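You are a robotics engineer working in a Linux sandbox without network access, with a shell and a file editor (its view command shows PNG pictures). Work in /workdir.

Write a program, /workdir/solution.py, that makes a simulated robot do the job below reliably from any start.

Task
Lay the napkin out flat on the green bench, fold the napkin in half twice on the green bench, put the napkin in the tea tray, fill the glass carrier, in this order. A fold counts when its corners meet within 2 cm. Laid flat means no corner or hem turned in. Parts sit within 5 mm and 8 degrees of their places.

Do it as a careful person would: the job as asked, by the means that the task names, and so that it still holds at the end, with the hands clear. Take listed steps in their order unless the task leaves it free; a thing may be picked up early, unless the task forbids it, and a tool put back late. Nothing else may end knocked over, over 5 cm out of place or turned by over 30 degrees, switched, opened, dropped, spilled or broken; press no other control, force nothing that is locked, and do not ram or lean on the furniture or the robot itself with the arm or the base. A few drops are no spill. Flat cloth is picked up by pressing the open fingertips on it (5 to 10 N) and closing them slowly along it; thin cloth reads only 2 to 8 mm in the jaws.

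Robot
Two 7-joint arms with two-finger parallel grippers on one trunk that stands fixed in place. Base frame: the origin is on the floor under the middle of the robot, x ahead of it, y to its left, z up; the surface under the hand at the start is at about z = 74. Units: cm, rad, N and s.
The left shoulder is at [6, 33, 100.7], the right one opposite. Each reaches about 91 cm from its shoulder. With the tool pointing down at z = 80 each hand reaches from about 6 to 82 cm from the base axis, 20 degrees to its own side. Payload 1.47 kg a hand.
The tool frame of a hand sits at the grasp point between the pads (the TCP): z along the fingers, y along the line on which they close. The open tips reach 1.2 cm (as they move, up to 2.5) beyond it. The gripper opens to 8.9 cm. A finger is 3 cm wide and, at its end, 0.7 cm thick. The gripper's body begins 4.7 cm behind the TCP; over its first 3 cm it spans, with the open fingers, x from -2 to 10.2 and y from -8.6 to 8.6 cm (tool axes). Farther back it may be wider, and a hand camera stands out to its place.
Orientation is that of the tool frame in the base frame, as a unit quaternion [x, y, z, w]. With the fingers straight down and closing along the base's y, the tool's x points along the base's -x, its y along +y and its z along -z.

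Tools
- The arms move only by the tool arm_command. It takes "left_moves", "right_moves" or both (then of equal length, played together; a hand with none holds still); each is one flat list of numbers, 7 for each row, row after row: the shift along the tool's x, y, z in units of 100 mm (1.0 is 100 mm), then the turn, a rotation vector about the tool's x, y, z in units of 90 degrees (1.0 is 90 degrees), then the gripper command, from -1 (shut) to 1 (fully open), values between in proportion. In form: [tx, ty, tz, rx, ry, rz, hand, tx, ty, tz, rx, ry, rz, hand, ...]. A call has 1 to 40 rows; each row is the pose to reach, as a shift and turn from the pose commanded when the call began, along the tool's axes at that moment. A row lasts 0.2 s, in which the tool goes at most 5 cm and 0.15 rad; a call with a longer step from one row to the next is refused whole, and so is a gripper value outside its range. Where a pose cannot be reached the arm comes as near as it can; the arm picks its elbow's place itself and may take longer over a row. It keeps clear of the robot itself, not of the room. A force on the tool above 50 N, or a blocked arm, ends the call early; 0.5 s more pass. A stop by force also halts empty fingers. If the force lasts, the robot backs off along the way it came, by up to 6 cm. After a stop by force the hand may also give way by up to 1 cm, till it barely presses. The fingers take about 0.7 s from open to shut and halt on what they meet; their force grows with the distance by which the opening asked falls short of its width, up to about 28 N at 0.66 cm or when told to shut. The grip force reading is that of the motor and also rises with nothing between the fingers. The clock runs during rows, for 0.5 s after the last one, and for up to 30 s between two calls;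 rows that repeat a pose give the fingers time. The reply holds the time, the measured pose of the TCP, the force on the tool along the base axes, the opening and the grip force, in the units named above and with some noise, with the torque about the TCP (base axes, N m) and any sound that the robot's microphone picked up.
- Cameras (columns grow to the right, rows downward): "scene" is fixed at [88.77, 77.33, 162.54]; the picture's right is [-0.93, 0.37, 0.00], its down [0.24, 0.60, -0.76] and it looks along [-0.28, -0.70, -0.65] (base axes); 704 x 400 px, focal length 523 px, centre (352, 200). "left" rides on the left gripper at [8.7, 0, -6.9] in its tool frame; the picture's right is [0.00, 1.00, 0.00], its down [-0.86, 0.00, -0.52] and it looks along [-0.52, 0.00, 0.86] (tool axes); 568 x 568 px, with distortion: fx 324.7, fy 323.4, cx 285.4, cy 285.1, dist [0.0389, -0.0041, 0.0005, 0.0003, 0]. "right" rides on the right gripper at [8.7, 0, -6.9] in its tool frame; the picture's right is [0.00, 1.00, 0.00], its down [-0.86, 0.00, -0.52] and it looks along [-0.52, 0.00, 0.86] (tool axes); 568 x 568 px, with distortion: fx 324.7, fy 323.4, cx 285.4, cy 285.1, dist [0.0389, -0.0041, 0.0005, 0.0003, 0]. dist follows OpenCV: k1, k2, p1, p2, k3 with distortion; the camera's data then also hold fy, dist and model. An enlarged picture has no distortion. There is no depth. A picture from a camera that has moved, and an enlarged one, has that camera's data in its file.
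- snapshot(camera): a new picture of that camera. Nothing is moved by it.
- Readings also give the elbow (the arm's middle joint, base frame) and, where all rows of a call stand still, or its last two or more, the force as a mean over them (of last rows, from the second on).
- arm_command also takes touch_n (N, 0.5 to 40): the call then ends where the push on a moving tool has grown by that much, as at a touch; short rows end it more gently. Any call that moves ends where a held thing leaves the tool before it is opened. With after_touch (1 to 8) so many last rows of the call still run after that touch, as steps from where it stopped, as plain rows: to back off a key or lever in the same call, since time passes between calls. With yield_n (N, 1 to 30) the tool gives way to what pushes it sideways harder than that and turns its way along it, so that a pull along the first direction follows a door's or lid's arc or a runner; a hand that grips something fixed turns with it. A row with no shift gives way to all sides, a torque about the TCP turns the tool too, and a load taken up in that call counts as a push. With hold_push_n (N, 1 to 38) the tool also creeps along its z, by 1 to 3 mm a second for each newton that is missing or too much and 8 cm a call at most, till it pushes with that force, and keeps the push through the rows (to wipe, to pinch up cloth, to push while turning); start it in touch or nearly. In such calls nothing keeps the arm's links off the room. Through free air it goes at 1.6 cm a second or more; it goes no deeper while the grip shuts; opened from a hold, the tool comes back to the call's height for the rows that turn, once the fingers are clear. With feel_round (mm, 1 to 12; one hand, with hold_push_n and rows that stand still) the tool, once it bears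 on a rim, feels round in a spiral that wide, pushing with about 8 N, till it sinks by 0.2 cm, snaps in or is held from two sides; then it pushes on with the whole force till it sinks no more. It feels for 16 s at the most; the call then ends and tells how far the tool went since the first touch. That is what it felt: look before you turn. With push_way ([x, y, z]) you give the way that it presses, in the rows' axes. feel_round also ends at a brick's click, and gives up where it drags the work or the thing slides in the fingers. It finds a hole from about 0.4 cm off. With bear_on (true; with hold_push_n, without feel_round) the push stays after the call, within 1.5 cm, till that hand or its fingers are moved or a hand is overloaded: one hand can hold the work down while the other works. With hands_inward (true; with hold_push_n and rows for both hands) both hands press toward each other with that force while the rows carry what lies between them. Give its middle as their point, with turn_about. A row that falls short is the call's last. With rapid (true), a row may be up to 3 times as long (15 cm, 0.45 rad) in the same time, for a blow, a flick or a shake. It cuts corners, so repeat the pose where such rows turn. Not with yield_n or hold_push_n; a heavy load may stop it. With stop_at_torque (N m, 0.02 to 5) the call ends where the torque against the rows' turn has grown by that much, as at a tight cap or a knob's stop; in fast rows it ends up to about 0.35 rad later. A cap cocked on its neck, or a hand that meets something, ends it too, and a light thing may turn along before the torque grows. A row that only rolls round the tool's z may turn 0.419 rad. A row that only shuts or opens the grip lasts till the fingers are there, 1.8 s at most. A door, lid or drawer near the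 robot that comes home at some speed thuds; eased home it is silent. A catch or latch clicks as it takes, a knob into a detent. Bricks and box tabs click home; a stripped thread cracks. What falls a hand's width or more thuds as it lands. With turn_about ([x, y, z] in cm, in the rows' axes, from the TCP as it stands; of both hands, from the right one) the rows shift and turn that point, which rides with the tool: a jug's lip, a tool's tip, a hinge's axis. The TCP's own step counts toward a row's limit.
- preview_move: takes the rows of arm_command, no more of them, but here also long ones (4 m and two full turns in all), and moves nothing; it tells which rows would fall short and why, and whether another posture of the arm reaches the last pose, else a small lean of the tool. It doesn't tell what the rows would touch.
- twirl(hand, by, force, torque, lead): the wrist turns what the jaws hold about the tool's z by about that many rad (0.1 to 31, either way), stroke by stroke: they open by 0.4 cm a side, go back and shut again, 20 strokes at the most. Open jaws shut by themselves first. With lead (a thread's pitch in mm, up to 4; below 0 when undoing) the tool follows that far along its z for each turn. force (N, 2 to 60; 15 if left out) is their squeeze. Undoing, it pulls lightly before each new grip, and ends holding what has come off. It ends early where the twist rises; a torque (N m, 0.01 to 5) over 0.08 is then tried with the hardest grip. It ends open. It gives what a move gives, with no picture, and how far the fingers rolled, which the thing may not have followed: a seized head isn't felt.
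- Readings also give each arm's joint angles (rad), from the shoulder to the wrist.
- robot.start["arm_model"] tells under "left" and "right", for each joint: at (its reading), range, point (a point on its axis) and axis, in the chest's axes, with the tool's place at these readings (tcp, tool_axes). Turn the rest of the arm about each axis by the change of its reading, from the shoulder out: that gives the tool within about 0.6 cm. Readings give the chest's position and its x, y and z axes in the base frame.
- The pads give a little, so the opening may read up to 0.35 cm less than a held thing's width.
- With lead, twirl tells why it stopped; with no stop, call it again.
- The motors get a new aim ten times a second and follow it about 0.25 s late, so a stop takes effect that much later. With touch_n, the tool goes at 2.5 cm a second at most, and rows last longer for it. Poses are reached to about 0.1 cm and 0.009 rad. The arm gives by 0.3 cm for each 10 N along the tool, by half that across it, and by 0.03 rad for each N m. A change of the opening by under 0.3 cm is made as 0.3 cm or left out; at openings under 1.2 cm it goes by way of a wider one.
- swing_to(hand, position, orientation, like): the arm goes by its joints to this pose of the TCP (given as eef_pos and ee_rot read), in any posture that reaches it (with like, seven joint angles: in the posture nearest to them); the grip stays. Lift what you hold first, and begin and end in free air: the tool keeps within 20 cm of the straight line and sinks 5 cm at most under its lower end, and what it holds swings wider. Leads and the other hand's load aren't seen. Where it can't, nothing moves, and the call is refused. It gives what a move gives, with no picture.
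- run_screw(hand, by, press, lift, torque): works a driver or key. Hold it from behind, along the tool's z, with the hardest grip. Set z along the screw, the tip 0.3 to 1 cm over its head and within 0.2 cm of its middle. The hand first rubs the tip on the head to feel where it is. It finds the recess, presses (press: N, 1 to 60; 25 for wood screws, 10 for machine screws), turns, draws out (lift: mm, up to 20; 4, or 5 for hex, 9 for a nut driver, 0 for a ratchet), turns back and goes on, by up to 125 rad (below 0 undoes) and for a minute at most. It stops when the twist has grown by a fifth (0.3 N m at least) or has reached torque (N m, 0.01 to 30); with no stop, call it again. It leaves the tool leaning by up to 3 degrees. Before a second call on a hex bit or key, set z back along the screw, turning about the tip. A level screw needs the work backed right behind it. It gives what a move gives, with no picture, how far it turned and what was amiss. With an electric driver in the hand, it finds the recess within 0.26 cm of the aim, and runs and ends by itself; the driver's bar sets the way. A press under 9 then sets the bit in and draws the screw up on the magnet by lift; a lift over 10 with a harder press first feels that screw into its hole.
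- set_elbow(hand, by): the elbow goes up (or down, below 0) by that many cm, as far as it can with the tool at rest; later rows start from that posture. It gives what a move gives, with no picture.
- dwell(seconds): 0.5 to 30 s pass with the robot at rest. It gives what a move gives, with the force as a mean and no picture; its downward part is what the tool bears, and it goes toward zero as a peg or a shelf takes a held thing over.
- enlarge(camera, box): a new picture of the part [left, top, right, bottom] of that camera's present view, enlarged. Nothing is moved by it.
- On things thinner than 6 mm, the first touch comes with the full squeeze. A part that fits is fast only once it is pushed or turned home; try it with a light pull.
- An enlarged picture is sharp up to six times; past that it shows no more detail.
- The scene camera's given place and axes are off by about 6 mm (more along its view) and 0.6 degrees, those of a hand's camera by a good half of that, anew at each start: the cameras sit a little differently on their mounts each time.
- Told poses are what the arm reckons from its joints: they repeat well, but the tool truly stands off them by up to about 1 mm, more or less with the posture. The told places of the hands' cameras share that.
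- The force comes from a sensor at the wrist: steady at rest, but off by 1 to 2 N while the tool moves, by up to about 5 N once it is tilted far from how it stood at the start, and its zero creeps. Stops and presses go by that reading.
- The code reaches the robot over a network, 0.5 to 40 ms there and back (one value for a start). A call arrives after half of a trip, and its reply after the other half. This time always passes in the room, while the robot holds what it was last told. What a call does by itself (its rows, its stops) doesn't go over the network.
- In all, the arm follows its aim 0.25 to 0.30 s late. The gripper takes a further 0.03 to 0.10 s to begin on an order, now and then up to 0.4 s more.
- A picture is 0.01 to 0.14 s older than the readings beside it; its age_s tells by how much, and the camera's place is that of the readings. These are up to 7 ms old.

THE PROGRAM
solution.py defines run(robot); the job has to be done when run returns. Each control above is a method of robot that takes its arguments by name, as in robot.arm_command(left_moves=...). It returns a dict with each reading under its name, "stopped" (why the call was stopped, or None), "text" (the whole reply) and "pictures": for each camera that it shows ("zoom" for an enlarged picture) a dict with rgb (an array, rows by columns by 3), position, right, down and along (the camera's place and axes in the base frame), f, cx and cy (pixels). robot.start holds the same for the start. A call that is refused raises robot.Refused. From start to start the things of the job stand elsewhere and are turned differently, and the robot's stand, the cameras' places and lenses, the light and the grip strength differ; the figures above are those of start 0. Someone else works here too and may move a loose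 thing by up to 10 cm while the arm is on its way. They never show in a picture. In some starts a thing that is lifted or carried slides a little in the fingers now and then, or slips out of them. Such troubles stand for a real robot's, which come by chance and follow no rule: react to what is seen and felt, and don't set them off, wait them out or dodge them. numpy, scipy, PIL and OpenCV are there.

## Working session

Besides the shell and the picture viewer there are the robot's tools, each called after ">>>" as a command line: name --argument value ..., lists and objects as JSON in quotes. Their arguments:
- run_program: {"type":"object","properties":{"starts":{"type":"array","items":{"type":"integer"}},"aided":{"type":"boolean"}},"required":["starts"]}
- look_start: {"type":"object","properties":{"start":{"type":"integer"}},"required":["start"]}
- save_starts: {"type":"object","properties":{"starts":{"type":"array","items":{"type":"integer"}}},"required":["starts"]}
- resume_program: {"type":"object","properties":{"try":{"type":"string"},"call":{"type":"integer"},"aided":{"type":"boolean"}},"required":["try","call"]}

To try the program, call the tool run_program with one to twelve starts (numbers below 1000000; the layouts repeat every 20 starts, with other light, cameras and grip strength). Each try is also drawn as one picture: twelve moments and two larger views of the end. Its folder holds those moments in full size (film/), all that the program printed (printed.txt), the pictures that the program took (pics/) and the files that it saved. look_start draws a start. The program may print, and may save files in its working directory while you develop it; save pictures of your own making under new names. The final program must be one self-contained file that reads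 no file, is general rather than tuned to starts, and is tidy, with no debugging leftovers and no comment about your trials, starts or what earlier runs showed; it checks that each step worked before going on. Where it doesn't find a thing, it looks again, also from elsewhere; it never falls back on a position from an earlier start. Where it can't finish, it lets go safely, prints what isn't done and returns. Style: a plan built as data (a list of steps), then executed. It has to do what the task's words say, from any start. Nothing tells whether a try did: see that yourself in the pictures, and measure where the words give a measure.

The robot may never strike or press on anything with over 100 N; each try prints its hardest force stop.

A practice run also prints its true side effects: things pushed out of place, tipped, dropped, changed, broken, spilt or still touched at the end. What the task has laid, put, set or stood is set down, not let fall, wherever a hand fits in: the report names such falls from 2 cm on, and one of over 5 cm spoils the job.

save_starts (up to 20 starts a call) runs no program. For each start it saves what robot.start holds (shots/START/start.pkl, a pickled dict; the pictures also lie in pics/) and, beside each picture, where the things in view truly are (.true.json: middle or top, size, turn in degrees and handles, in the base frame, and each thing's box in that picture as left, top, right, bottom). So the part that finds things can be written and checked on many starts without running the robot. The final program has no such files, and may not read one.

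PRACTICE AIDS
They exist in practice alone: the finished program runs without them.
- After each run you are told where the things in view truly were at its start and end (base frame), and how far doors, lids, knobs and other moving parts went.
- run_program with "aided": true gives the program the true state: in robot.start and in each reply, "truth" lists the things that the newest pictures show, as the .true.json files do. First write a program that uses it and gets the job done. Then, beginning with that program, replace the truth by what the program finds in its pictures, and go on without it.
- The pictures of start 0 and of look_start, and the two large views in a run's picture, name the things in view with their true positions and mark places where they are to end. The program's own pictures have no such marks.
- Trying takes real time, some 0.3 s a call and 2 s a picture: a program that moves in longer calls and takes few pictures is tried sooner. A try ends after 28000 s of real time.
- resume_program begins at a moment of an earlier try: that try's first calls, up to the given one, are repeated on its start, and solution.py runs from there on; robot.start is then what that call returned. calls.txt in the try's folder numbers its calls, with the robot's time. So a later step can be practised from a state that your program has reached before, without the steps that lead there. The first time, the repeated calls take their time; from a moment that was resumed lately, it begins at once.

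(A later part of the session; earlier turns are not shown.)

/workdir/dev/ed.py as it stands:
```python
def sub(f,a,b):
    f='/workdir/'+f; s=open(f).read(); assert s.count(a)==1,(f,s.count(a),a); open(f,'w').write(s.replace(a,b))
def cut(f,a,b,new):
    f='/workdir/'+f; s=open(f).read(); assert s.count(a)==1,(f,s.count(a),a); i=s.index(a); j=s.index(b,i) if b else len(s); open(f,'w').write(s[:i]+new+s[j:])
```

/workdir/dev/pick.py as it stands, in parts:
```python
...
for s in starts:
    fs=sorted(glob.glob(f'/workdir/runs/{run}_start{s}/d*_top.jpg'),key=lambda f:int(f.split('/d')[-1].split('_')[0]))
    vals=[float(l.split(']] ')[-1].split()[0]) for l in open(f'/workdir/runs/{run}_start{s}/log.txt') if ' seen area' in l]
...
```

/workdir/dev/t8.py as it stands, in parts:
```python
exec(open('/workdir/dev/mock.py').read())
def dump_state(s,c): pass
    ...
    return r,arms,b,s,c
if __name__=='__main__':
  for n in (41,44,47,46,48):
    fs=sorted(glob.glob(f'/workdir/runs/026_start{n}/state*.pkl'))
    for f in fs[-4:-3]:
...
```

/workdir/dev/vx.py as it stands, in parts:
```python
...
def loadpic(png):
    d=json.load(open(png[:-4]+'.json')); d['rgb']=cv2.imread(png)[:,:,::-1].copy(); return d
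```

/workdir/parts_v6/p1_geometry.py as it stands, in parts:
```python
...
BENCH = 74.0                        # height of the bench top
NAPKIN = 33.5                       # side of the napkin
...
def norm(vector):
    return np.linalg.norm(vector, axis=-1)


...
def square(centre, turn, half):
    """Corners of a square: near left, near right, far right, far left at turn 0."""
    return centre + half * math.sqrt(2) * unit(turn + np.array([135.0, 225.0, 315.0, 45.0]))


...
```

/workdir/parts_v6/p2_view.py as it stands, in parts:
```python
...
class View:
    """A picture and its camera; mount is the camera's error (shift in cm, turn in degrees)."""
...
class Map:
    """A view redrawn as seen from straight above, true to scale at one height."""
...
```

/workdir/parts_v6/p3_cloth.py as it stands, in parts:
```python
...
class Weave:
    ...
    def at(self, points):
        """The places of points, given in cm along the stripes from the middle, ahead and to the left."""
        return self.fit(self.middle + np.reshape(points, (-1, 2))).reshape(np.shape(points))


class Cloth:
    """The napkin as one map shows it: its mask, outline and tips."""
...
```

```bash
cd /workdir && cat > dev/a8.py <<'E'
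import sys,re,glob,collections,numpy as np
run=sys.argv[1]; R=collections.defaultdict(list); SQ=[]
for d in sorted(glob.glob(f'/workdir/runs/{run}_start*')):
    out=[]; taut=None; w=''
    for l in open(d+'/log.txt'):
        k=l.split()
        if 'taut' in l: taut=float(k[2])
        elif 'lifted' in l: w=l.split('lifted ')[1].strip().replace(' ','').replace('0.','.')[1:-1]
        elif ' kite ' in l: out.append('K')
        elif k[1] in('LAY','SQUARE'):
            a,b=[eval('dict('+s.replace(': ','=')+')') for s in re.findall(r'\{([^}]*)\}',l)]
            if k[1]=='LAY':
                out.append('%s%d%s%s(%s)t%s>%.2f%s'%('h' if a['hem'] else 'a',a['var'],'k'*a['kept'],'n' if abs(a['way'])>90 else 'f',w,'-' if taut is None else '%.0f'%taut,b['open'],'/%.1f'%b['stray'] if b['stray']<9 else ''))
                if a['hem']: R[a['var'],a['before']>=0.88].append((b['open'],b['stray'],taut or 0,d[-2:],b['pic']))
                taut=None; w=''
            else: out.append('S>%.2f%s'%(b['open'],'/%.1f'%b['stray'] if b['stray']<9 else '')); SQ.append((a,b))
        elif 'FAIL' in l or 'no route' in l or 'strays' in l: out.append('<'+l.strip()[:40]+'>')
    if len(sys.argv)>2: print(d[-2:]+':',' '.join(out))
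for k in sorted(R):
    v=np.array([x[:3] for x in R[k]]); ok=v[:,2]>0
    print(k,'n',len(v),'laid',ok.sum(),'flat',(v[ok,1]<=1.1).sum(),'<2',(v[ok,1]<=2.0).sum(),'>=.94',(v[ok,0]>=0.94).sum(),'median open %.2f taut %.1f'%(np.median(v[ok,0]),np.median(v[ok,2])))
print('square: n',len(SQ),'notflat->flat',sum(a['stray']>1.1 and b['stray']<=1.1 for a,b in SQ),'of',sum(a['stray']>1.1 for a,b in SQ),'flat->not',sum(a['stray']<=1.1 and b['stray']>1.1 for a,b in SQ),'of',sum(a['stray']<=1.1 for a,b in SQ))
print('diag',[(a['diag'],b['diag']) for a,b in SQ if b['stray']<=1.1])
E
python3 dev/a8.py 027 v
```

```text
52: K a4f(.24)t->0.57 K h1kn(.27)t27>0.41 h3n(.24,.0)t->0.40 h2n(.2,.24)t29>0.95/2.1 S>0.98/1.5 h5f(.2,.24)t28>0.96/1.4 S>0.98/1.1 h0f(.24,.24)t29>0.94/1.5 S>0.98/1.2 h4n(.2,.0)t->0.96/1.8 h2kn(.15)t29>0.98/1.0 S>0.99/2.1 h1n(.2,.2)t27>0.98/3.3 S>1.00/4.7 h3n(.2,.0)t->0.96/3.8 h0kn(.24)t29>0.97/4.2 S>0.94/8.5 h5n(.2,.2)t33>0.88/6.4 h4f(.0,.2)t->0.85/6.5 h2kf(.15)t27>0.96/1.2 S>0.97/0.8 K h1f(.24,.2)t27>0.44
53: K a0f(.23)t->0.43 h5kn(.2)t30>0.90/4.2 S>0.99/1.3 a2f(.23,.2)t42>0.49 h3kn(.2)t29>0.96/1.9 S>0.99/0.8 h1f(.0,.16)t->0.93/2.1 h4kf(.0)t->0.94/2.1 h4kf(.0)t->0.93/2.0 h5kf(.16)t29>0.96/1.3 S>0.95/1.9 h3n(.0,.2)t->0.94 h2kn(.2)t29>0.95/1.4 S>0.99/0.9 h1f(.29,.2)t27>0.98/1.8 S>0.99/0.8 h0f(.92,.23)t28>0.96/1.1 S>0.99/0.8 h0n(.23,.23)t30>0.97/1.5 S>0.99/0.9 h4f(.23,.16)t28>0.96/1.1 S>0.99/0.7
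54: <16 FAIL things were moved while they wer> K a0f(.2)t->0.46 h4kn(.0)t->0.45 h5kn(.15)t30>0.92/1.9 S>0.99/0.7 h2n(.15,.2)t28>0.96/2.2 S>0.95/1.8 h3f(.2,.15)t28>0.97/1.9 S>0.97/2.1 h1f(.2,.2)t26>0.97/2.1 h3f(.15,.0)t->0.94/2.1 h2kf(.2)t28>0.95/1.7 S>0.98/1.8 h4f(.2,.07)t->0.79/3.4 h0kn(.25)t28>0.96/1.7 S>0.97/1.5 h5f(.2,.2)t29>0.97/3.7 h1n(.15,.15)t26>0.83 <520 no route -0.70 1.0> h4n()t->0.83 h3f(.33,.15)t21>0.87/3.0 h5n(.25,.12)t31>0.89/6.1 S>0.88/5.0
55: K a5f(.21)t->0.68 h3kn(.0)t->0.67 h2kn(.21)t30>0.99/0.9 h4f(.21,.16)t27>0.96/1.1 S>0.98/1.1 h1f(.16,.21)t27>0.97/1.0 h0f(.23,.21)t29>0.96/0.9 h0f(.23,.23)t29>0.94/1.3 S>0.97/1.0 h2f(.0,.21)t->0.95/1.7 h1kf(.21)t28>0.99/0.9 h4f(.0,.21)t->0.96/2.0 h3kf(.16)t27>0.94/3.9 S>0.95/3.7 h5n(.23,.21)t30>0.94/4.7 S>0.97/3.7 h1f(.16,.21)t30>0.90/2.5 S>0.95/0.9 K h4n(.21,.12)t27>0.53 K a0kn(.23)t39>0.49
56: K a5f(.15)t->0.69 h1kn(.15)t30>0.97/1.2 S>1.00/1.3 h2n(.05,.15)t->0.97/1.4 h3kn(.0)t->0.97/1.4 S>1.00/1.2 h4f(.2,.15)t28>0.93 S>1.00/1.2 h3f(.2,.12)t28>1.00/1.1 h4f(.2,.0)t->0.95/2.4 S>1.00/1.1 h1f(.15,.25)t27>0.95/0.9 S>0.98/0.5 a5n(.2,1.12)t42>0.44 a2kn(.35)t38>0.45 a4kn(.85)t37>0.41 a2kn(.15)t39>0.39 h5f(.2,.25)t31>0.92/4.1 S>0.95/3.7 h3n(.2,.0)t->0.93/3.8 h1kn(.2)t27>0.96/1.3 S>0.97/1.5
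57: K a4f(.21)t->0.58 h1kn(.21)t28>0.97/1.0 h3f(.21,.0)t->0.94/1.5 h5kf(.21)t30>0.94/3.0 h2f(.23,.21)t29>0.96/2.9 S>0.96/2.6 h0n(.23,.23)t29>0.96/2.5 S>0.96/2.8 h0n(.23,.23)t29>0.95/2.8 S>0.95/2.8 h3n(.21,.0)t->0.92/2.7 h1kf(.23)t->0.94/2.9 S>0.94/2.8 h2n(.17,.21)t30>0.95/1.4 S>0.98/1.5 h5n(.17,.23)t28>0.96/1.4 S>0.99/1.4 h4f(.0,.0)t->0.97/1.5 h2n(.21,.23)t30>0.95/2.1 S>0.95/1.3 h0f(.21,.23)t29>0.95/1.0 S>0.97/0.8
58: K a3f(.19)t->0.53 K h2kn(.15)t29>0.99/1.0 S>1.00/1.1 h5n(.25,.19)t30>0.94/1.7 S>0.99/2.3 h1f(.15,.19)t29>0.94/1.0 h4f(.19,.15)t29>0.91 h2n(.19,.25)t30>0.97/1.4 S>0.99/1.1 h0f(.25,.28)t29>0.96/1.4 S>0.96/1.4 h1n(.19,.19)t28>0.95/3.1 S>0.98/3.7 h5f(.19,.25)t31>0.96/1.5 S>0.98/1.7 h4n(.15,.15)t28>0.96/3.1 S>0.97/4.5 h3f(.19,.09)t28>0.91/3.3 S>0.91/3.2 h4n(.0,.19)t->0.88/2.6 h3kn(.15)t27>0.94/4.3 S>0.97/1.4
59: K a5f(.2)t->0.53 K a4kn(.36)t25>0.34 h3kn(.2)t32>0.71 h0n(.2,.2)t25>0.72 h1f(.24,.2)t27>0.95/0.9 h3f(.16,.2)t29>0.97/0.5 h2n(.2,.16)t29>0.97/1.3 S>0.99/0.8 h1f(.16,.2)t27>0.97/0.7 h0n(.24,.24)t29>0.96/1.2 S>0.98/1.1 h4f(.16,.2)t30>0.96/2.0 S>0.97/1.2 h5f(.2,.2)t29>0.95/1.0 h2n()t->0.95/1.0 h3n(.2,.0)t->0.93/1.5 h1kn(.24)t27>0.98/1.0 S>0.98/0.7 h5f(.0,.2)t->0.97/2.3 h4n(.2,.0)t->0.95/1.8 h3kn(.16)t29>0.97/1.0
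60: <16 FAIL things were moved while they wer> K a4f(.21)t->0.72 h0kn(.21)t29>0.99/0.7 h3f(.21,.17)t29>0.98/0.8 h1f(.17,.23)t26>0.96/0.9 h5n(.0,.21)t->0.95/1.2 h2kn(.21)t30>0.99/0.8 h2f(.23,.21)t30>0.97/1.4 S>0.99/1.5 h5n(.21,.21)t30>0.97/1.2 h3n(.0,.17)t->0.95/1.9 h4kn(.17)t29>0.89/3.0 S>0.97/1.5 h1n(.21,.21)t28>0.97/1.1 S>0.99/1.4 h0f(.17,.21)t30>0.97/1.5 S>0.99/1.0 h4n(.17,.21)t29>0.92/3.9 S>0.96/1.7 h3f(.21,.17)t28>0.99/0.8 K h2n(.17,.23)t31>0.55
61: K a0f(.2)t->0.51 h2kn(.16)t30>0.94/3.4 S>0.96 h5n(.16,.24)t30>0.88 h4f(.16,.2)t26>0.96/0.4 K h1n(.16,.12)t->0.36 K a2kn(.2)t28>0.60 h5kf(.24)t30>0.92/1.8 S>1.00/0.4 h1f(.2,.2)t27>0.99/0.4 h4n(.2,.0)t->0.96/1.7 h3kn(.16)t29>0.99/1.2 S>0.99/1.1 h0n(.2,.2)t29>0.98/1.4 S>0.99/1.9 h1f(.2,.24)t29>0.89/2.7 S>0.92/2.7 h5f(.16,.2)t31>0.96/1.6 S>0.98/0.8 h4n(.2,.0)t->0.96/1.7 h3kn(.16)t27>0.98/0.8
62: K a2f(.17)t->0.55 K a3kn(.37)t26>0.36 a0kf(.2)t42>0.45 h1kn()t->0.45 h4kf(.27)t28>0.33 K a3f(.31)t->0.29 K a4kn(.24)t27>0.48 a1f(.2,.24)t26>0.95/1.2 h2kn(.2)t31>0.99/1.0 S>1.00/1.0 h5f(.17,.17)t30>0.98/1.3 S>1.00/1.0 h2n(.2,.24)t29>0.99/1.7 S>0.99/1.0 h4f(.2,.03)t->0.95/2.3 h3kn(.17)t29>0.97/1.4 S>0.98/1.1 h0f(.2,.17)t28>0.94/0.8 h1n(.2,.17)t26>0.93/0.7 h5f(.2,.24)t29>0.93/2.8 S>0.95/2.7
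63: K a0f(.23)t->0.45 h4kn(.0)t->0.44 h1kn(.23)t28>0.99/0.7 h2f(.21,.23)t30>0.97/1.0 S>0.99/0.9 h5n(.16,.21)t30>0.99/1.9 S>0.99/2.0 h3f(.21,.13)t29>0.98/2.2 S>0.98/2.0 h1f(.23,.16)t28>0.97/1.9 S>0.98/1.9 h4f(.21,.0)t->0.95/2.0 h3kf(.21)t27>0.99/2.0 S>1.00/1.8 h0f(.21,.21)t29>0.96/2.0 S>0.99/1.9 h2n(.21,.21)t29>0.99/1.6 S>0.99/1.7 h5f(.21,.21)t29>0.92/3.8 h0f(.21,.21)t29>0.94/2.6 S>0.97/1.8
(0, False) n 3 laid 3 flat 1 <2 2 >=.94 2 median open 0.96 taut 28.1
(0, True) n 16 laid 16 flat 4 <2 12 >=.94 16 median open 0.96 taut 28.9
(1, False) n 6 laid 5 flat 3 <2 4 >=.94 4 median open 0.97 taut 28.0
(1, True) n 23 laid 20 flat 10 <2 13 >=.94 15 median open 0.96 taut 27.4
(2, False) n 5 laid 5 flat 2 <2 3 >=.94 5 median open 0.96 taut 28.7
(2, True) n 19 laid 16 flat 4 <2 12 >=.94 15 median open 0.97 taut 29.5
(3, False) n 5 laid 3 flat 0 <2 1 >=.94 1 median open 0.87 taut 29.2
(3, True) n 23 laid 14 flat 6 <2 10 >=.94 13 median open 0.97 taut 28.3
(4, False) n 4 laid 1 flat 0 <2 0 >=.94 0 median open 0.33 taut 27.7
(4, True) n 24 laid 10 flat 3 <2 4 >=.94 5 median open 0.95 taut 28.0
(5, False) n 5 laid 5 flat 0 <2 2 >=.94 0 median open 0.92 taut 30.3
(5, True) n 19 laid 17 flat 1 <2 10 >=.94 13 median open 0.96 taut 29.8
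square: n 78 notflat->flat 19 of 66 flat->not 2 of 12
diag [(3.0, 2.1), (1.1, 1.5), (2.4, 1.6), (2.2, 2.2), (2.7, 2.6), (2.4, 2.7), (4.0, 3.3), (2.8, 3.4), (-0.2, 1.9), (0.7, 1.8), (0.8, 1.0), (9.3, 5.7), (1.5, 2.0), (3.2, 1.4), (2.8, 2.6), (-0.0, -0.1), (2.3, 1.9), (0.2, 0.7), (0.3, 0.3), (2.0, 1.8), (1.2, 1.8), (2.9, 1.8), (-0.7, 1.2), (1.8, 2.5), (1.9, 1.5), (1.7, 2.0), (3.3, 1.9), (3.2, 2.3), (1.1, 1.2)]
```

```bash
cd /workdir && cat > dev/a9.py <<'E'
import sys,re,glob,numpy as np
run=sys.argv[1]
for d in sorted(glob.glob(f'/workdir/runs/{run}_start*')):
    out=[]
    for l in open(d+'/log.txt'):
        if ' seen area' in l and 'truth' in l:
            C=np.array(eval(l[l.index('[['):l.index(']]')+2])); o=float(l.split(']] ')[1].split()[0]); n=np.linalg.norm
            if o>0.955: out.append('%.1f'%(n(C[0]-C[2])-n(C[1]-C[3])))
        elif ' hung call' in l:
            C=np.array(eval(l[l.index('[['):l.index(']]')+2])); top=sorted(np.argsort(-C[:,2])[:2]); out.append('<%d%d>'%tuple(top))
        elif ' kite ' in l:
            C=np.array(eval(l[l.index('[['):l.index(']]')+2])); out.append('K%d'%np.argmin(C[:,0]))
        elif 'stroked' in l and out[-1]!='S': out.append('S')
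    print(d[-2:],' '.join(out))
E
python3 dev/a9.py 027
```

```text
52 K1 K1 <01> <12> S 3.0 <23> 3.0 S 2.1 <23> S 2.5 5.3 <01> 4.8 S 4.4 <01> 2.3 S 2.1 3.7 <01> 3.6 S <01> <23> 1.1 S 1.5 <23> K3 <12>
53 K1 <01> S 0.6 <02> <12> 2.4 S 1.6 <03> 2.5 S <01> S 2.2 <23> 2.7 S 2.6 <23> 2.4 S 2.7 <01> 4.0 S 3.3 <23> 2.8 S 3.4
54 K1 <01> S 1.9 <01> 1.7 1.7 S <23> 4.8 S 4.3 <23> 5.2 <23> S 3.6 <03> 5.3 S 3.5 <12> 10.6 10.6 <03> <12> <03> S
55 K1 <01> 0.9 <23> 0.7 S 1.8 <23> 1.7 <03> 0.5 <03> S 1.0 <03> 3.1 4.5 <03> S <12> S 8.1 <03> S <01> K1 K1 <13> <01>
56 K1 <01> 3.7 S 3.1 5.6 4.7 2.5 S 2.4 <23> S 2.6 <23> 2.8 1.5 S 2.0 <23> S 1.4 <13> <13> <13> <13> <12> S <03> 6.4 S 4.8
57 K1 <01> -0.7 <23> <23> 4.7 S 5.7 <03> 6.2 S 6.6 <03> S <23> S 5.1 <23> 5.2 S 5.0 4.7 <23> S <12> S 2.6 <12>
58 K1 K1 <01> -0.0 S -0.1 <01> S 2.4 <23> <23> <01> 2.3 S 1.9 <23> 3.1 S 3.0 <03> S 4.3 <12> 0.9 S 1.5 <03> -0.6 S -0.1 <23> S <01> S -0.3 <01>
59 K1 K1 <01> <12> <01> <23> <23> 1.5 <01> 0.2 S 0.7 <23> 0.1 <01> 0.3 S 0.3 <23> -1.1 S 0.4 <23> <01> 2.0 S 1.8 4.2 2.4 <01> 0.8
60 K1 <01> -0.7 <23> -0.4 <23> -0.2 <01> -0.6 <23> 0.1 S 1.1 <01> 1.4 <01> S 2.0 <01> 2.8 S 2.3 <23> 1.2 S 1.8 <01> S 1.9 <23> 1.1 <01> K1 <02>
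61 K1 <01> S 0.8 <01> <03> 3.2 K0 K0 <01> <03> S 1.8 <03> 0.1 2.3 <12> -0.7 S 1.2 <12> 2.0 S 1.9 <03> S <03> 1.8 S 2.5 5.5 <12> 2.9 <12>
62 K1 K1 <01> <13> <01> K1 K1 <13> <12> <23> 1.9 S 1.5 <01> 1.7 S 2.0 <23> 3.3 S 1.9 <12> 3.2 S 2.3 <03> <12> <03> S
63 K1 <01> 1.1 <23> 1.1 S 1.2 <01> 0.9 S 0.8 <23> 1.1 S 1.0 <23> 0.6 S -0.7 <23> -2.1 S -2.1 <23> -3.4 S -1.3 <01> -0.6 S -0.2 <23> <23> S -0.6 <23>
```

```bash
cd /workdir && cat > dev/pick2.py <<'E'
import sys,re,glob,cv2,numpy as np
run=sys.argv[1]; lo,hi=float(sys.argv[2]),float(sys.argv[3]); per=int(sys.argv[4]); ims=[]
for d in sorted(glob.glob(f'/workdir/runs/{run}_start*')):
    k=0
    for l in open(d+'/log.txt'):
        if l.split()[1]=='SQUARE':
            a,b=[eval('dict('+s.replace(': ','=')+')') for s in re.findall(r'\{([^}]*)\}',l)]
            if lo<b['stray']<=hi and k<per:
                im=cv2.imread(glob.glob(d+'/d%02d_top.jpg'%b['pic'])[0])[85:-85,85:-85]; cv2.putText(im,f"{d[-2:]} {b['open']} {b['stray']}",(120,200),0,0.7,(255,0,0),2); ims.append(im); k+=1
ims=ims[:15]
while len(ims)%5: ims.append(ims[0]*0)
cv2.imwrite('/workdir/viz/a.jpg',np.vstack([np.hstack(ims[i:i+5]) for i in range(0,len(ims),5)]))
E
python3 dev/pick2.py 027 1.15 3.0 2
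```

```text
(no output)
```

View /workdir/viz/a.jpg

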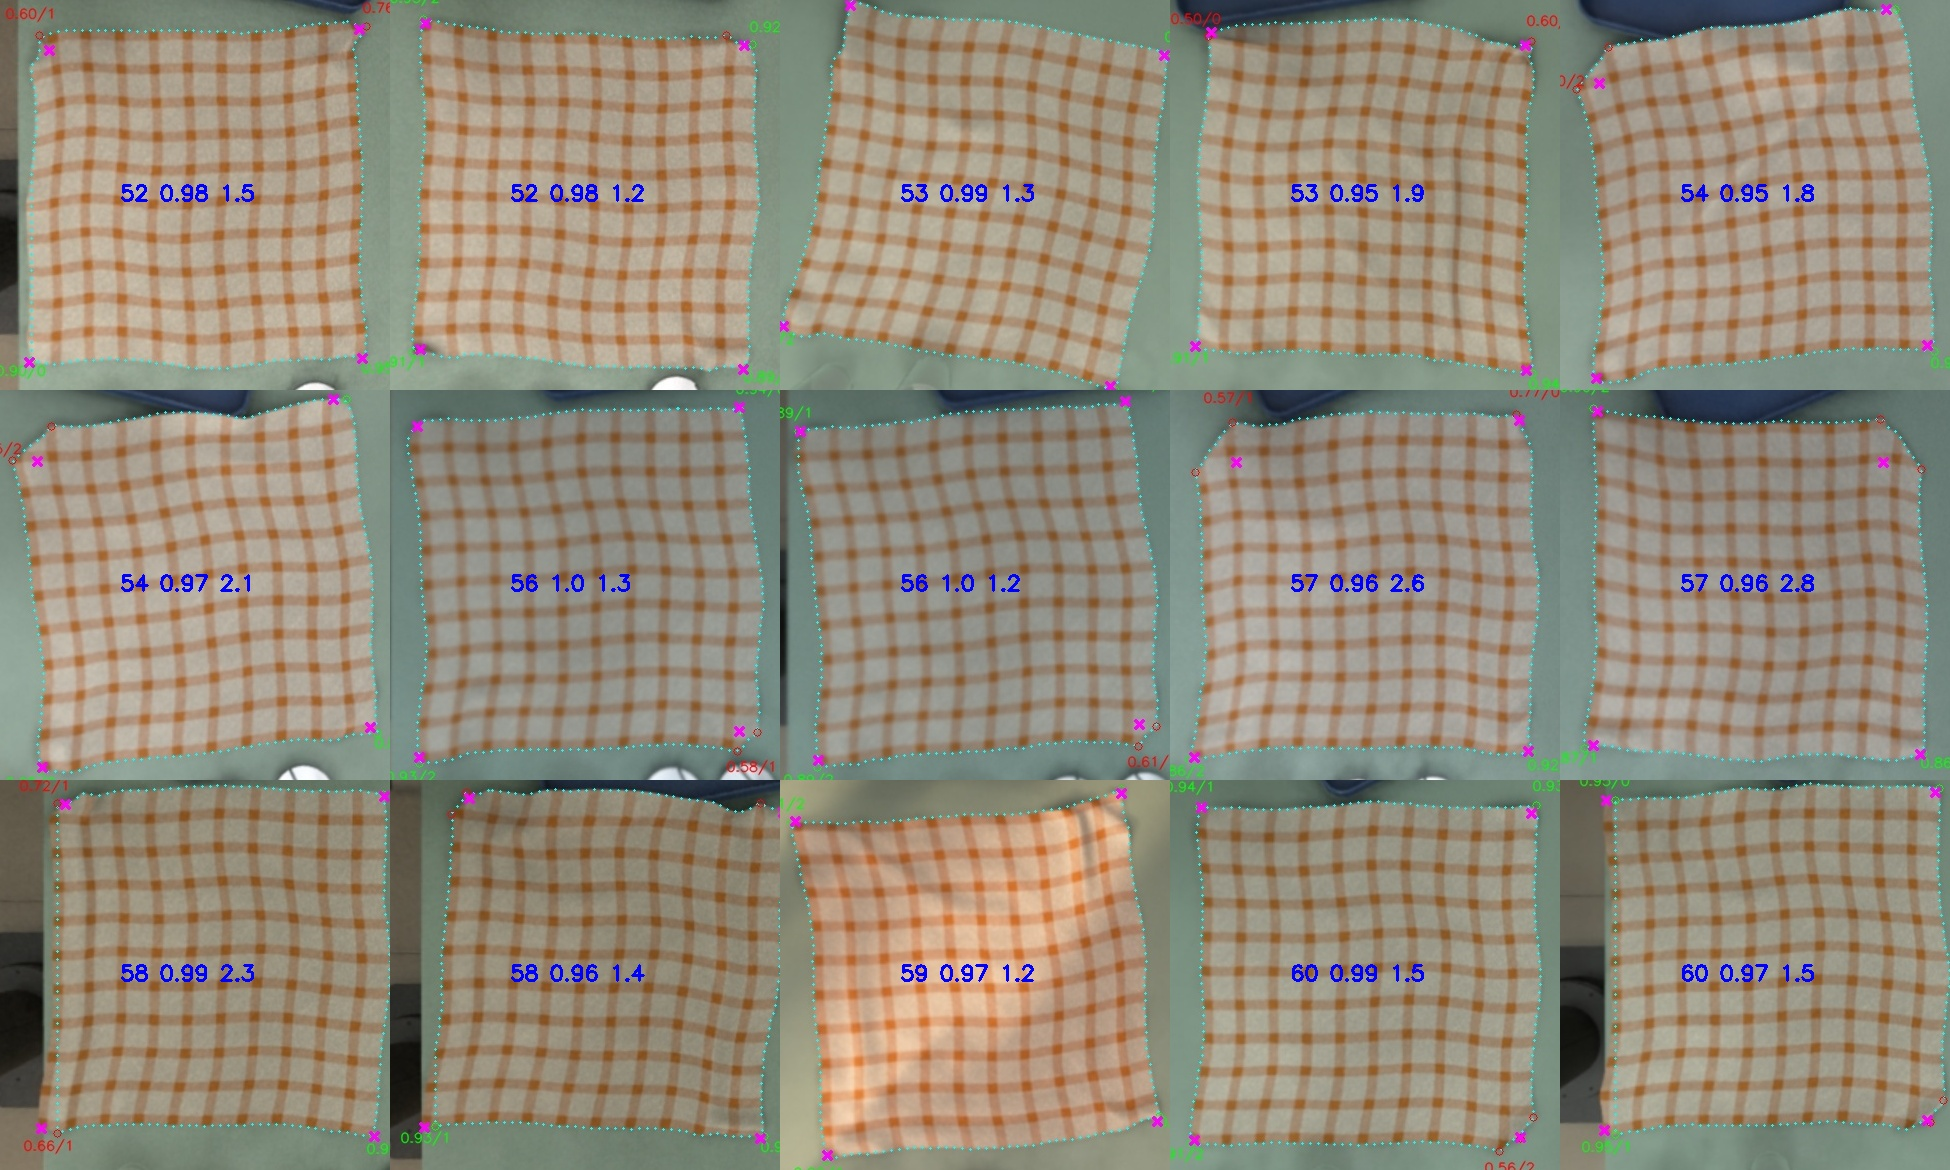

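```bash
cd /workdir && cat > dev/b8.py <<'E'
# per-corner state at every look: inward offset of the true corner from the weave's corner, and its height
exec(open('/workdir/dev/mock.py').read())
import re
def parse(run,s):
    d=f'/workdir/runs/{run}_start{s}'; ev=[]; tops=sorted(glob.glob(d+'/d*_top.jpg'),key=lambda f:int(f.split('/d')[-1].split('_')[0])); k=0
    for l in open(d+'/log.txt'):
        if ' seen area' in l:
            f=tops[k]; k+=1; n=int(f.split('/d')[-1].split('_')[0])
            if 'truth' not in l: continue
            C=np.array(eval(l[l.index('[['):l.index(']]')+2])); o=float(l.split(']] ')[1].split()[0]); call=int(l.split('call ')[1].split()[0]); e=dict(kind='look',C=C,open=o,n=n,off=None)
            pf=glob.glob(d+'/pics/%03d_*.png'%call); st=sorted(glob.glob(d+'/state*.pkl'))
            if o>0.85 and pf:
                p=loadpic(pf[0]); hand=pf[0].split('_')[-1][:-4]; m=pickle.load(open(st[-1],'rb'))['mounts'][hand]
                c=Cloth(Map(View(p,m),C[:,:2].mean(0),26,BENCH+.2)); w=c.weave if c.found else None
                if w is not None and w.rows==(10,10) and w.crossings>=96:
                    K=w.at(square(0,0,NAPKIN/2)); mid=w.at((0,0)); idx=[norm(K-x).argmin() for x in C[:,:2]]; K=K[idx]
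                    off=np.array([(k_-x)@(k_-mid)/norm(k_-mid) for k_,x in zip(K,C[:,:2])]); e.update(off=off,shear=norm(K[0]-K[2])-norm(K[1]-K[3]),stray=cKDTree(c.outline).query(K)[0])
            ev.append(e)
        elif ' hung call' in l:
            C=np.array(eval(l[l.index('[['):l.index(']]')+2])); ev.append(dict(kind='lay',held=sorted(np.argsort(-C[:,2])[:2]),var=var))
        elif ' variant ' in l: var=int(l.split()[2])
        elif 'stroked' in l and ev[-1]['kind']!='S': ev.append(dict(kind='S'))
        elif ' kite ' in l: ev.append(dict(kind='K'))
        elif 'lifted' in l: ev.append(dict(kind='p',var=var))
    return ev
if __name__=='__main__':
    out={s:parse(sys.argv[1],s) for s in sys.argv[2].split(',')}; pickle.dump(out,open(f'/workdir/viz/ev{sys.argv[1]}.pkl','wb'))
E
(python3 dev/b8.py 027 52,53,54,55,56,57,58,59,60,61,62,63) && python3 - <<'E'
import pickle,numpy as np
ev=pickle.load(open('/workdir/viz/ev027.pkl','rb'))
for s,E in ev.items():
    o=[]
    for e in E:
        if e['kind']=='look' and e['off'] is not None: o.append('['+' '.join('%.0f'%(10*v)+('^' if z>74.9 else '') for v,z in zip(e['off'],e['C'][:,2]))+'|%.0f]'%(10*e['shear']))
        elif e['kind']=='lay': o.append('L%d:%d%d'%(e['var'],*e['held']))
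        elif e['kind']=='S': o.append('S')
    print(s,' '.join(o))
E
```

```text
52 L1:01 L2:12 S L5:23 S L0:23 S L2:01 S L1:01 S L0:01 S L5:01 L2:23 S L1:23 L5:12
53 L5:01 S L2:02 L3:12 S L5:03 S L2:01 S L1:23 S L0:23 S L0:01 S L4:23 S
54 L5:01 S L2:01 S L3:23 S L1:23 L2:23 S L0:03 S L5:12 L1:03 L3:12 L5:03 S
55 L2:01 L4:23 S L1:23 L0:03 L0:03 S L1:03 L3:03 S L5:12 S L1:03 S L4:01 L0:13 L2:01
56 L1:01 S S L4:23 S L3:23 S L1:23 S L5:13 L2:13 L4:13 L2:13 L5:12 S L1:03 S
57 L1:01 L5:23 L2:23 [-8 51 29 -6|24] S L0:03 S L0:03 S S L2:23 S L5:23 S L2:23 S L0:12 S L3:12
58 L2:01 S L5:01 S L1:23 L4:23 L2:01 S L0:23 S L1:03 S L5:12 S L4:03 S L3:23 S L3:01 S L5:01
59 L4:01 L3:12 L0:01 L1:23 L3:23 L2:01 S L1:23 L0:01 S [-14 7 17 0|-3] L4:23 S L5:23 [1 -2 9 25|4] L1:01 S [-29 -6 25 11^|9] [-38 -4 26 36^|-3] L3:01
60 L0:01 L3:23 L1:23 [8 4 5 9|-2] L2:01 L2:23 S L5:01 L4:01 S [-17 -6 9 26|-8] L1:01 S L0:23 S L4:01 S L3:23 L2:01 L1:02
61 L2:01 S L5:01 L4:03 L2:01 L5:03 S L1:03 L3:12 S L0:12 S L1:03 S L5:03 S L3:12 L0:12
62 L3:01 L0:13 L4:01 L4:13 L1:12 L2:23 S L5:01 S L2:23 [18 22 -19 11|-1] S [25 28 -15 -2|5] L3:12 S L0:03 L1:12 L5:03 S
63 L1:01 L2:23 S L5:01 S L3:23 S L1:23 S L3:23 S L0:23 S L2:01 S L5:23 L0:23 S L2:23
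```

```bash
cd /workdir && grep " seen area" runs/027_start52/log.txt | head -4 | cut -c1-80; ls runs/027_start52/pics | grep png | head -24 | tr '\n' ' '; grep -n snapshot runs/027_start52/calls.txt | head -14; ls runs/027_start52/pics | grep -c png;  grep -c snapshot runs/027_start52/calls.txt
```

```text
25 seen area 199 whole True call 18 truth [[53.4, -13.5, 74.1], [42.5, -20.2, 74
42 seen area 669 whole True call 28 truth [[58.7, -9.2, 74.1], [36.0, -27.4, 77.
58 seen area 440 whole False call 34 truth [[57.0, -10.4, 74.2], [37.0, -27.5, 7
84 seen area 455 whole True call 50 truth [[38.8, -2.0, 75.8], [37.4, -30.7, 75.
000_left.png 000_right.png 000_scene.png 002_left.png 004_left.png 010_left.png 013_right.png 015_right.png 019_right.png 022_right.png 024_right.png 034_left.png 042_left.png 045_left.png 062_right.png 065_left.png 066_right.png 073_right.png 082_right.png 084_left.png 085_right.png 102_right.png 122_right.png 124_left.png 2:2 1.5 s snapshot
4:4 4.0 s snapshot
9:9 10.8 s snapshot
11:11 11.9 s snapshot
13:13 14.4 s snapshot
16:16 17.6 s snapshot
18:18 24.7 s snapshot
20:20 27.9 s snapshot
28:28 41.8 s snapshot
34:34 57.8 s snapshot
36:36 61.9 s snapshot
50:50 84.3 s snapshot
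52:52 88.6 s snapshot
53:53 88.8 s snapshot
62
59
```

```bash
cd /workdir && python3 - <<'E'
exec(open('/workdir/dev/ed.py').read())
sub('dev/b8.py',"pf=glob.glob(d+'/pics/%03d_*.png'%call);","pf=[pic_of(d,call)];")
sub('dev/b8.py',"def parse(run,s):","""def pic_of(d,call):
    calls=[int(l.split()[0]) for l in open(d+'/calls.txt') if 'snapshot' in l]
    return sorted(glob.glob(d+'/pics/*.png'),key=lambda f:int(f.split('/')[-1].split('_')[0]))[3:][calls.index(call)]
def parse(run,s):""")
E
(python3 dev/b8.py 027 52,53,54,55,56,57,58,59,60,61,62,63) && cat > dev/c8.py <<'E'
import pickle,sys,numpy as np
ev=pickle.load(open(f'/workdir/viz/ev{sys.argv[1]}.pkl','rb'))
for s,E in ev.items():
    o=[]
    for e in E:
        if e['kind']=='look' and e['off'] is not None: o.append('['+' '.join('%.0f'%(10*v)+('^' if z>74.9 else '') for v,z in zip(e['off'],e['C'][:,2]))+'|%.0f]'%(10*e['shear']))
        elif e['kind']=='lay': o.append('L%d:%d%d'%(e['var'],*e['held']))
        elif e['kind']=='S': o.append('S')
    print(s,' '.join(o))
E
python3 dev/c8.py 027
```

```text
52 L1:01 L2:12 [3 21^ 17 4|12] S [4 26^ 5 3|9] L5:23 [3 23^ 7 3|13] S [2 16^ 3 4|5] L0:23 [1 14^ 16 20|13] S [1 12^ 8 15|8] [0 50^ 8 14|-2] L2:01 [1 16 5 13|25] S [1 19 6 15|18] L1:01 [20 32 0 -7^|19] S [20 36 -5 -12|13] [16 55 -4 -13|8] L0:01 [10 14 11 9|34] S L5:01 L2:23 [3 21 15 2|6] S [2 12^ 3 4|3] L1:23 L5:12
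53 L5:01 S [0 11 9 3|2] L2:02 L3:12 [2 15 8 6|13] S [5 3 4 6|16] [1 3 5 27^|17] [1 2 6 27^|12] [-0 4 6 25^|18] L5:03 [3 3 3 17^|11] S [3 2 13 21^|9] L2:01 [3 -3 5 14^|20] S [1 -1 7 12^|19] L1:23 [0 -2 5 22^|12] S [-0 -1 5 12^|19] L0:23 [-1 -2 9 13^|20] S [-1 -2 6 15^|18] L0:01 [-3 11^ 7 14^|19] S [-2 7^ 7 12^|19] L4:23 [1 8^ 4 12^|13] S [-1 5^ 5 14^|19]
54 L5:01 [16 20 13^ 3|3] S [-0 17 8 7|4] L2:01 [20 39 11 2|5] [22 35 8 6|7] S [2 32 10 7|23] L3:23 [6 36 10 8|20] S [2 37 14 9|13] L1:23 [0 37 13 7|21] [1 37 12 30|11] L2:23 [16 27 12 -2|44] [-1 26 15 -2|31] S [1 29 17 3|21] L0:03 [3 38 9 -3|29] S [0 32 11 -2|17] L5:12 [-2 45 18 74|3] [-0 41 15 77|4] L1:03 L3:12 [20 42 12 41|40] L5:03 S
55 L2:01 [1 16 8 -0|1] L4:23 [1 15 -1 2|-10] S [-3 17 4 2|1] L1:23 [-2 14 9 -2|11] L0:03 [3 10 5 5|-1] L0:03 [17 12 3 18|-2] S [1 11 5 4|2] [1 13 6 37^|-12] L1:03 [-0 11 4 17|7] [1 12 4 41^|-4] L3:03 [4 61 5 12|22] S [0 53 5 12|21] L5:12 [-1 63 9 11^|21] S [2 55 3 15^|15] L1:03 [4 31 2 20|49] S [6 7 4 18|42] L4:01 L0:13 L2:01
56 L1:01 [-3 17 7 23|-0] S [2 11 5 25|2] [1 43^ 5 19|-0] [-1 42^ 5 19|-9] [-1 18 7 21|-8] S [2 8 4 25|-2] L4:23 S [2 4 1 23|2] L3:23 [7 8 -5 21|2] [2 4 6 52|2] [2 3 7 23|-2] S [2 4 8 23|4] L1:23 [1 1 2 15|18] S [3 1 0 8|8] L5:13 L2:13 L4:13 L2:13 L5:12 S [-3 47^ 11 2|14] L1:03 [-5 22 9 16|29] S [-5 26 9 5|20]
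57 L1:01 [15 4 3 0|6] [13 3 8 39^|3] L5:23 [1 59 23 8|26] L2:23 [1 60 13 4|-2] S [0 54 12 3|13] L0:03 [1 54 15 18|6] S [1 58 8 8^|9] L0:03 [4 58 11 18|7] S [2 58 11 12^|13] [0 56 11 39^|7] [1 57 5 26|3] S [4 56 7 7|26] L2:23 [5 23 13 12|40] S [2 22 5 16|20] L5:23 [2 22 10^ 18|24] S [3 24 -0 16|14] [2 24 1 16|11] L2:23 [3 22 7 26|23] S [3 21 5 15|17] L0:12 [13 14 4 13|18] [12 12 5 14|19] S [2 5 5 13|16] L3:12
58 L2:01 [6^ 5 6 -3|10] S [2 6 6 -2|4] L5:01 S [2 20 6 -2|14] L1:23 [0 16 5 -4|19] L4:23 L2:01 [3 18 5 -2|15] S [-1 15 6 -3|11] L0:23 [-2 16 1 12|3] S [-0 15 7 0|22] L1:03 [7^ 12 1 39|20] S [4 15^ 3 16|20] L5:12 [2 19 24 -2|18] S [3 16 7 0|9] L4:03 [14 16 5 1|-4] S [17 16 1 1|-1] L3:23 [18 32 51 -10|10] S [17 36 52 -17|11] L3:01 [43 7 5 1|3] S [4^ 6 8 0|3] L5:01
59 L4:01 L3:12 L0:01 L1:23 [1 13^ 0 -0|3] L3:23 [1 9^ 2 -0|10] L2:01 [-0 14 4 -1|-8] S [0 8^ 5 1|4] L1:23 [-1 7^ 4 -1|-2] L0:01 [9 15 8 2|3] S [7 10 7 2|7] L4:23 [-0 7^ 23 -0|4] S [0 5 8 -0|8] L5:23 [0 3 7 13|9] [0 4 8 13|8] [3 33^ 6 11|-3] L1:01 [-2 3 8 12|11] S [-2 2 7 11^|10] [1 4 5 38^|7] [-2 3 7 11|14] [1 34^ 4 9|1] L3:01 [-3 4 5 12|-6]
60 L0:01 [3 5 6 4|-6] L3:23 [3 7 8 0|-0] L1:23 [2 5 8 -0|4] [1 33^ 6 -0|-7] L2:01 [3 5 8 2|-2] L2:23 [2 7 12^ 13|-4] S [2 5 10^ 16|3] L5:01 [1 9 11^ 13|4] [0 36^ 8^ 14|-8] L4:01 S [22 22 -8 -4|19] L1:01 [1 3 9 13|21] S [1 3 8^ 15^|14] L0:23 [1 5 7^ 15|-0] S [0 5 7^ 15^|5] L4:01 S [5 -0 7^ 9|22] L3:23 [-0 4 9 5|10] L2:01 L1:02
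61 L2:01 [21 28 -13 -19|2] S [24 42 -13 -17|-3] L5:01 [23 -16 -15 16|15] L4:03 [1 3 5 3|31] L2:01 L5:03 [-1 5 4 20|8] S [2 7 4 3|14] L1:03 [3 5 3 5|-3] [2 40^ 12 2|-5] L3:12 [2 4 13 6|-3] S [1 5 8 6|10] L0:12 [10 4 6 10|22] S [9 7 6 5|23] L1:03 [19 22 19 -15|4] S [20 22 8 -13|20] L5:03 [14 8 11 14|22] S [5 7 8 9|23] [5 41^ 10 8|20] L3:12 [3 3 10 11|28] L0:12
62 L3:01 L0:13 L4:01 L4:13 L1:12 [-1 21 8 8|-17] L2:23 [0 10 12 14|6] S [-1 9 10 10|5] L5:01 [-1 18 9 10|-3] S [2 19 9 7|4] L2:23 [1 18 6 16|6] S [1 10 8 9|8] [-1 40 10 13|-1] L3:12 [2 25 5 8|7] S [7 17 1 3|11] L0:03 [5 8 -2 4|24] L1:12 [6 5 1 4|32] L5:03 [12 53 5 14|35] S [17 54 5 4|27]
63 L1:01 [-3 -1 5 -2|15] L2:23 [-2 -2 8 15|4] S [-4 -3 8 10|9] L5:01 [33 19 10 9|23] S [34 18 7 10|21] L3:23 [35 17 2 2|30] S [34 16 4 1|30] L1:23 [34 18 7 3|25] S [32 3 6 1|27] [36 2 8 39|21] L3:23 [35 3 8 2|17] S [33 3 7 0|16] L0:23 [35 4 19 -0|14] S [34 2 5 2|20] L2:01 [32 23 6 1|8] S [31 20 4 1|11] L5:23 [32 59 1 21|-21] [33 60 0 21|-20] L0:23 [32 22 14 4|21] S [30 22 3 1|4] L2:23
```

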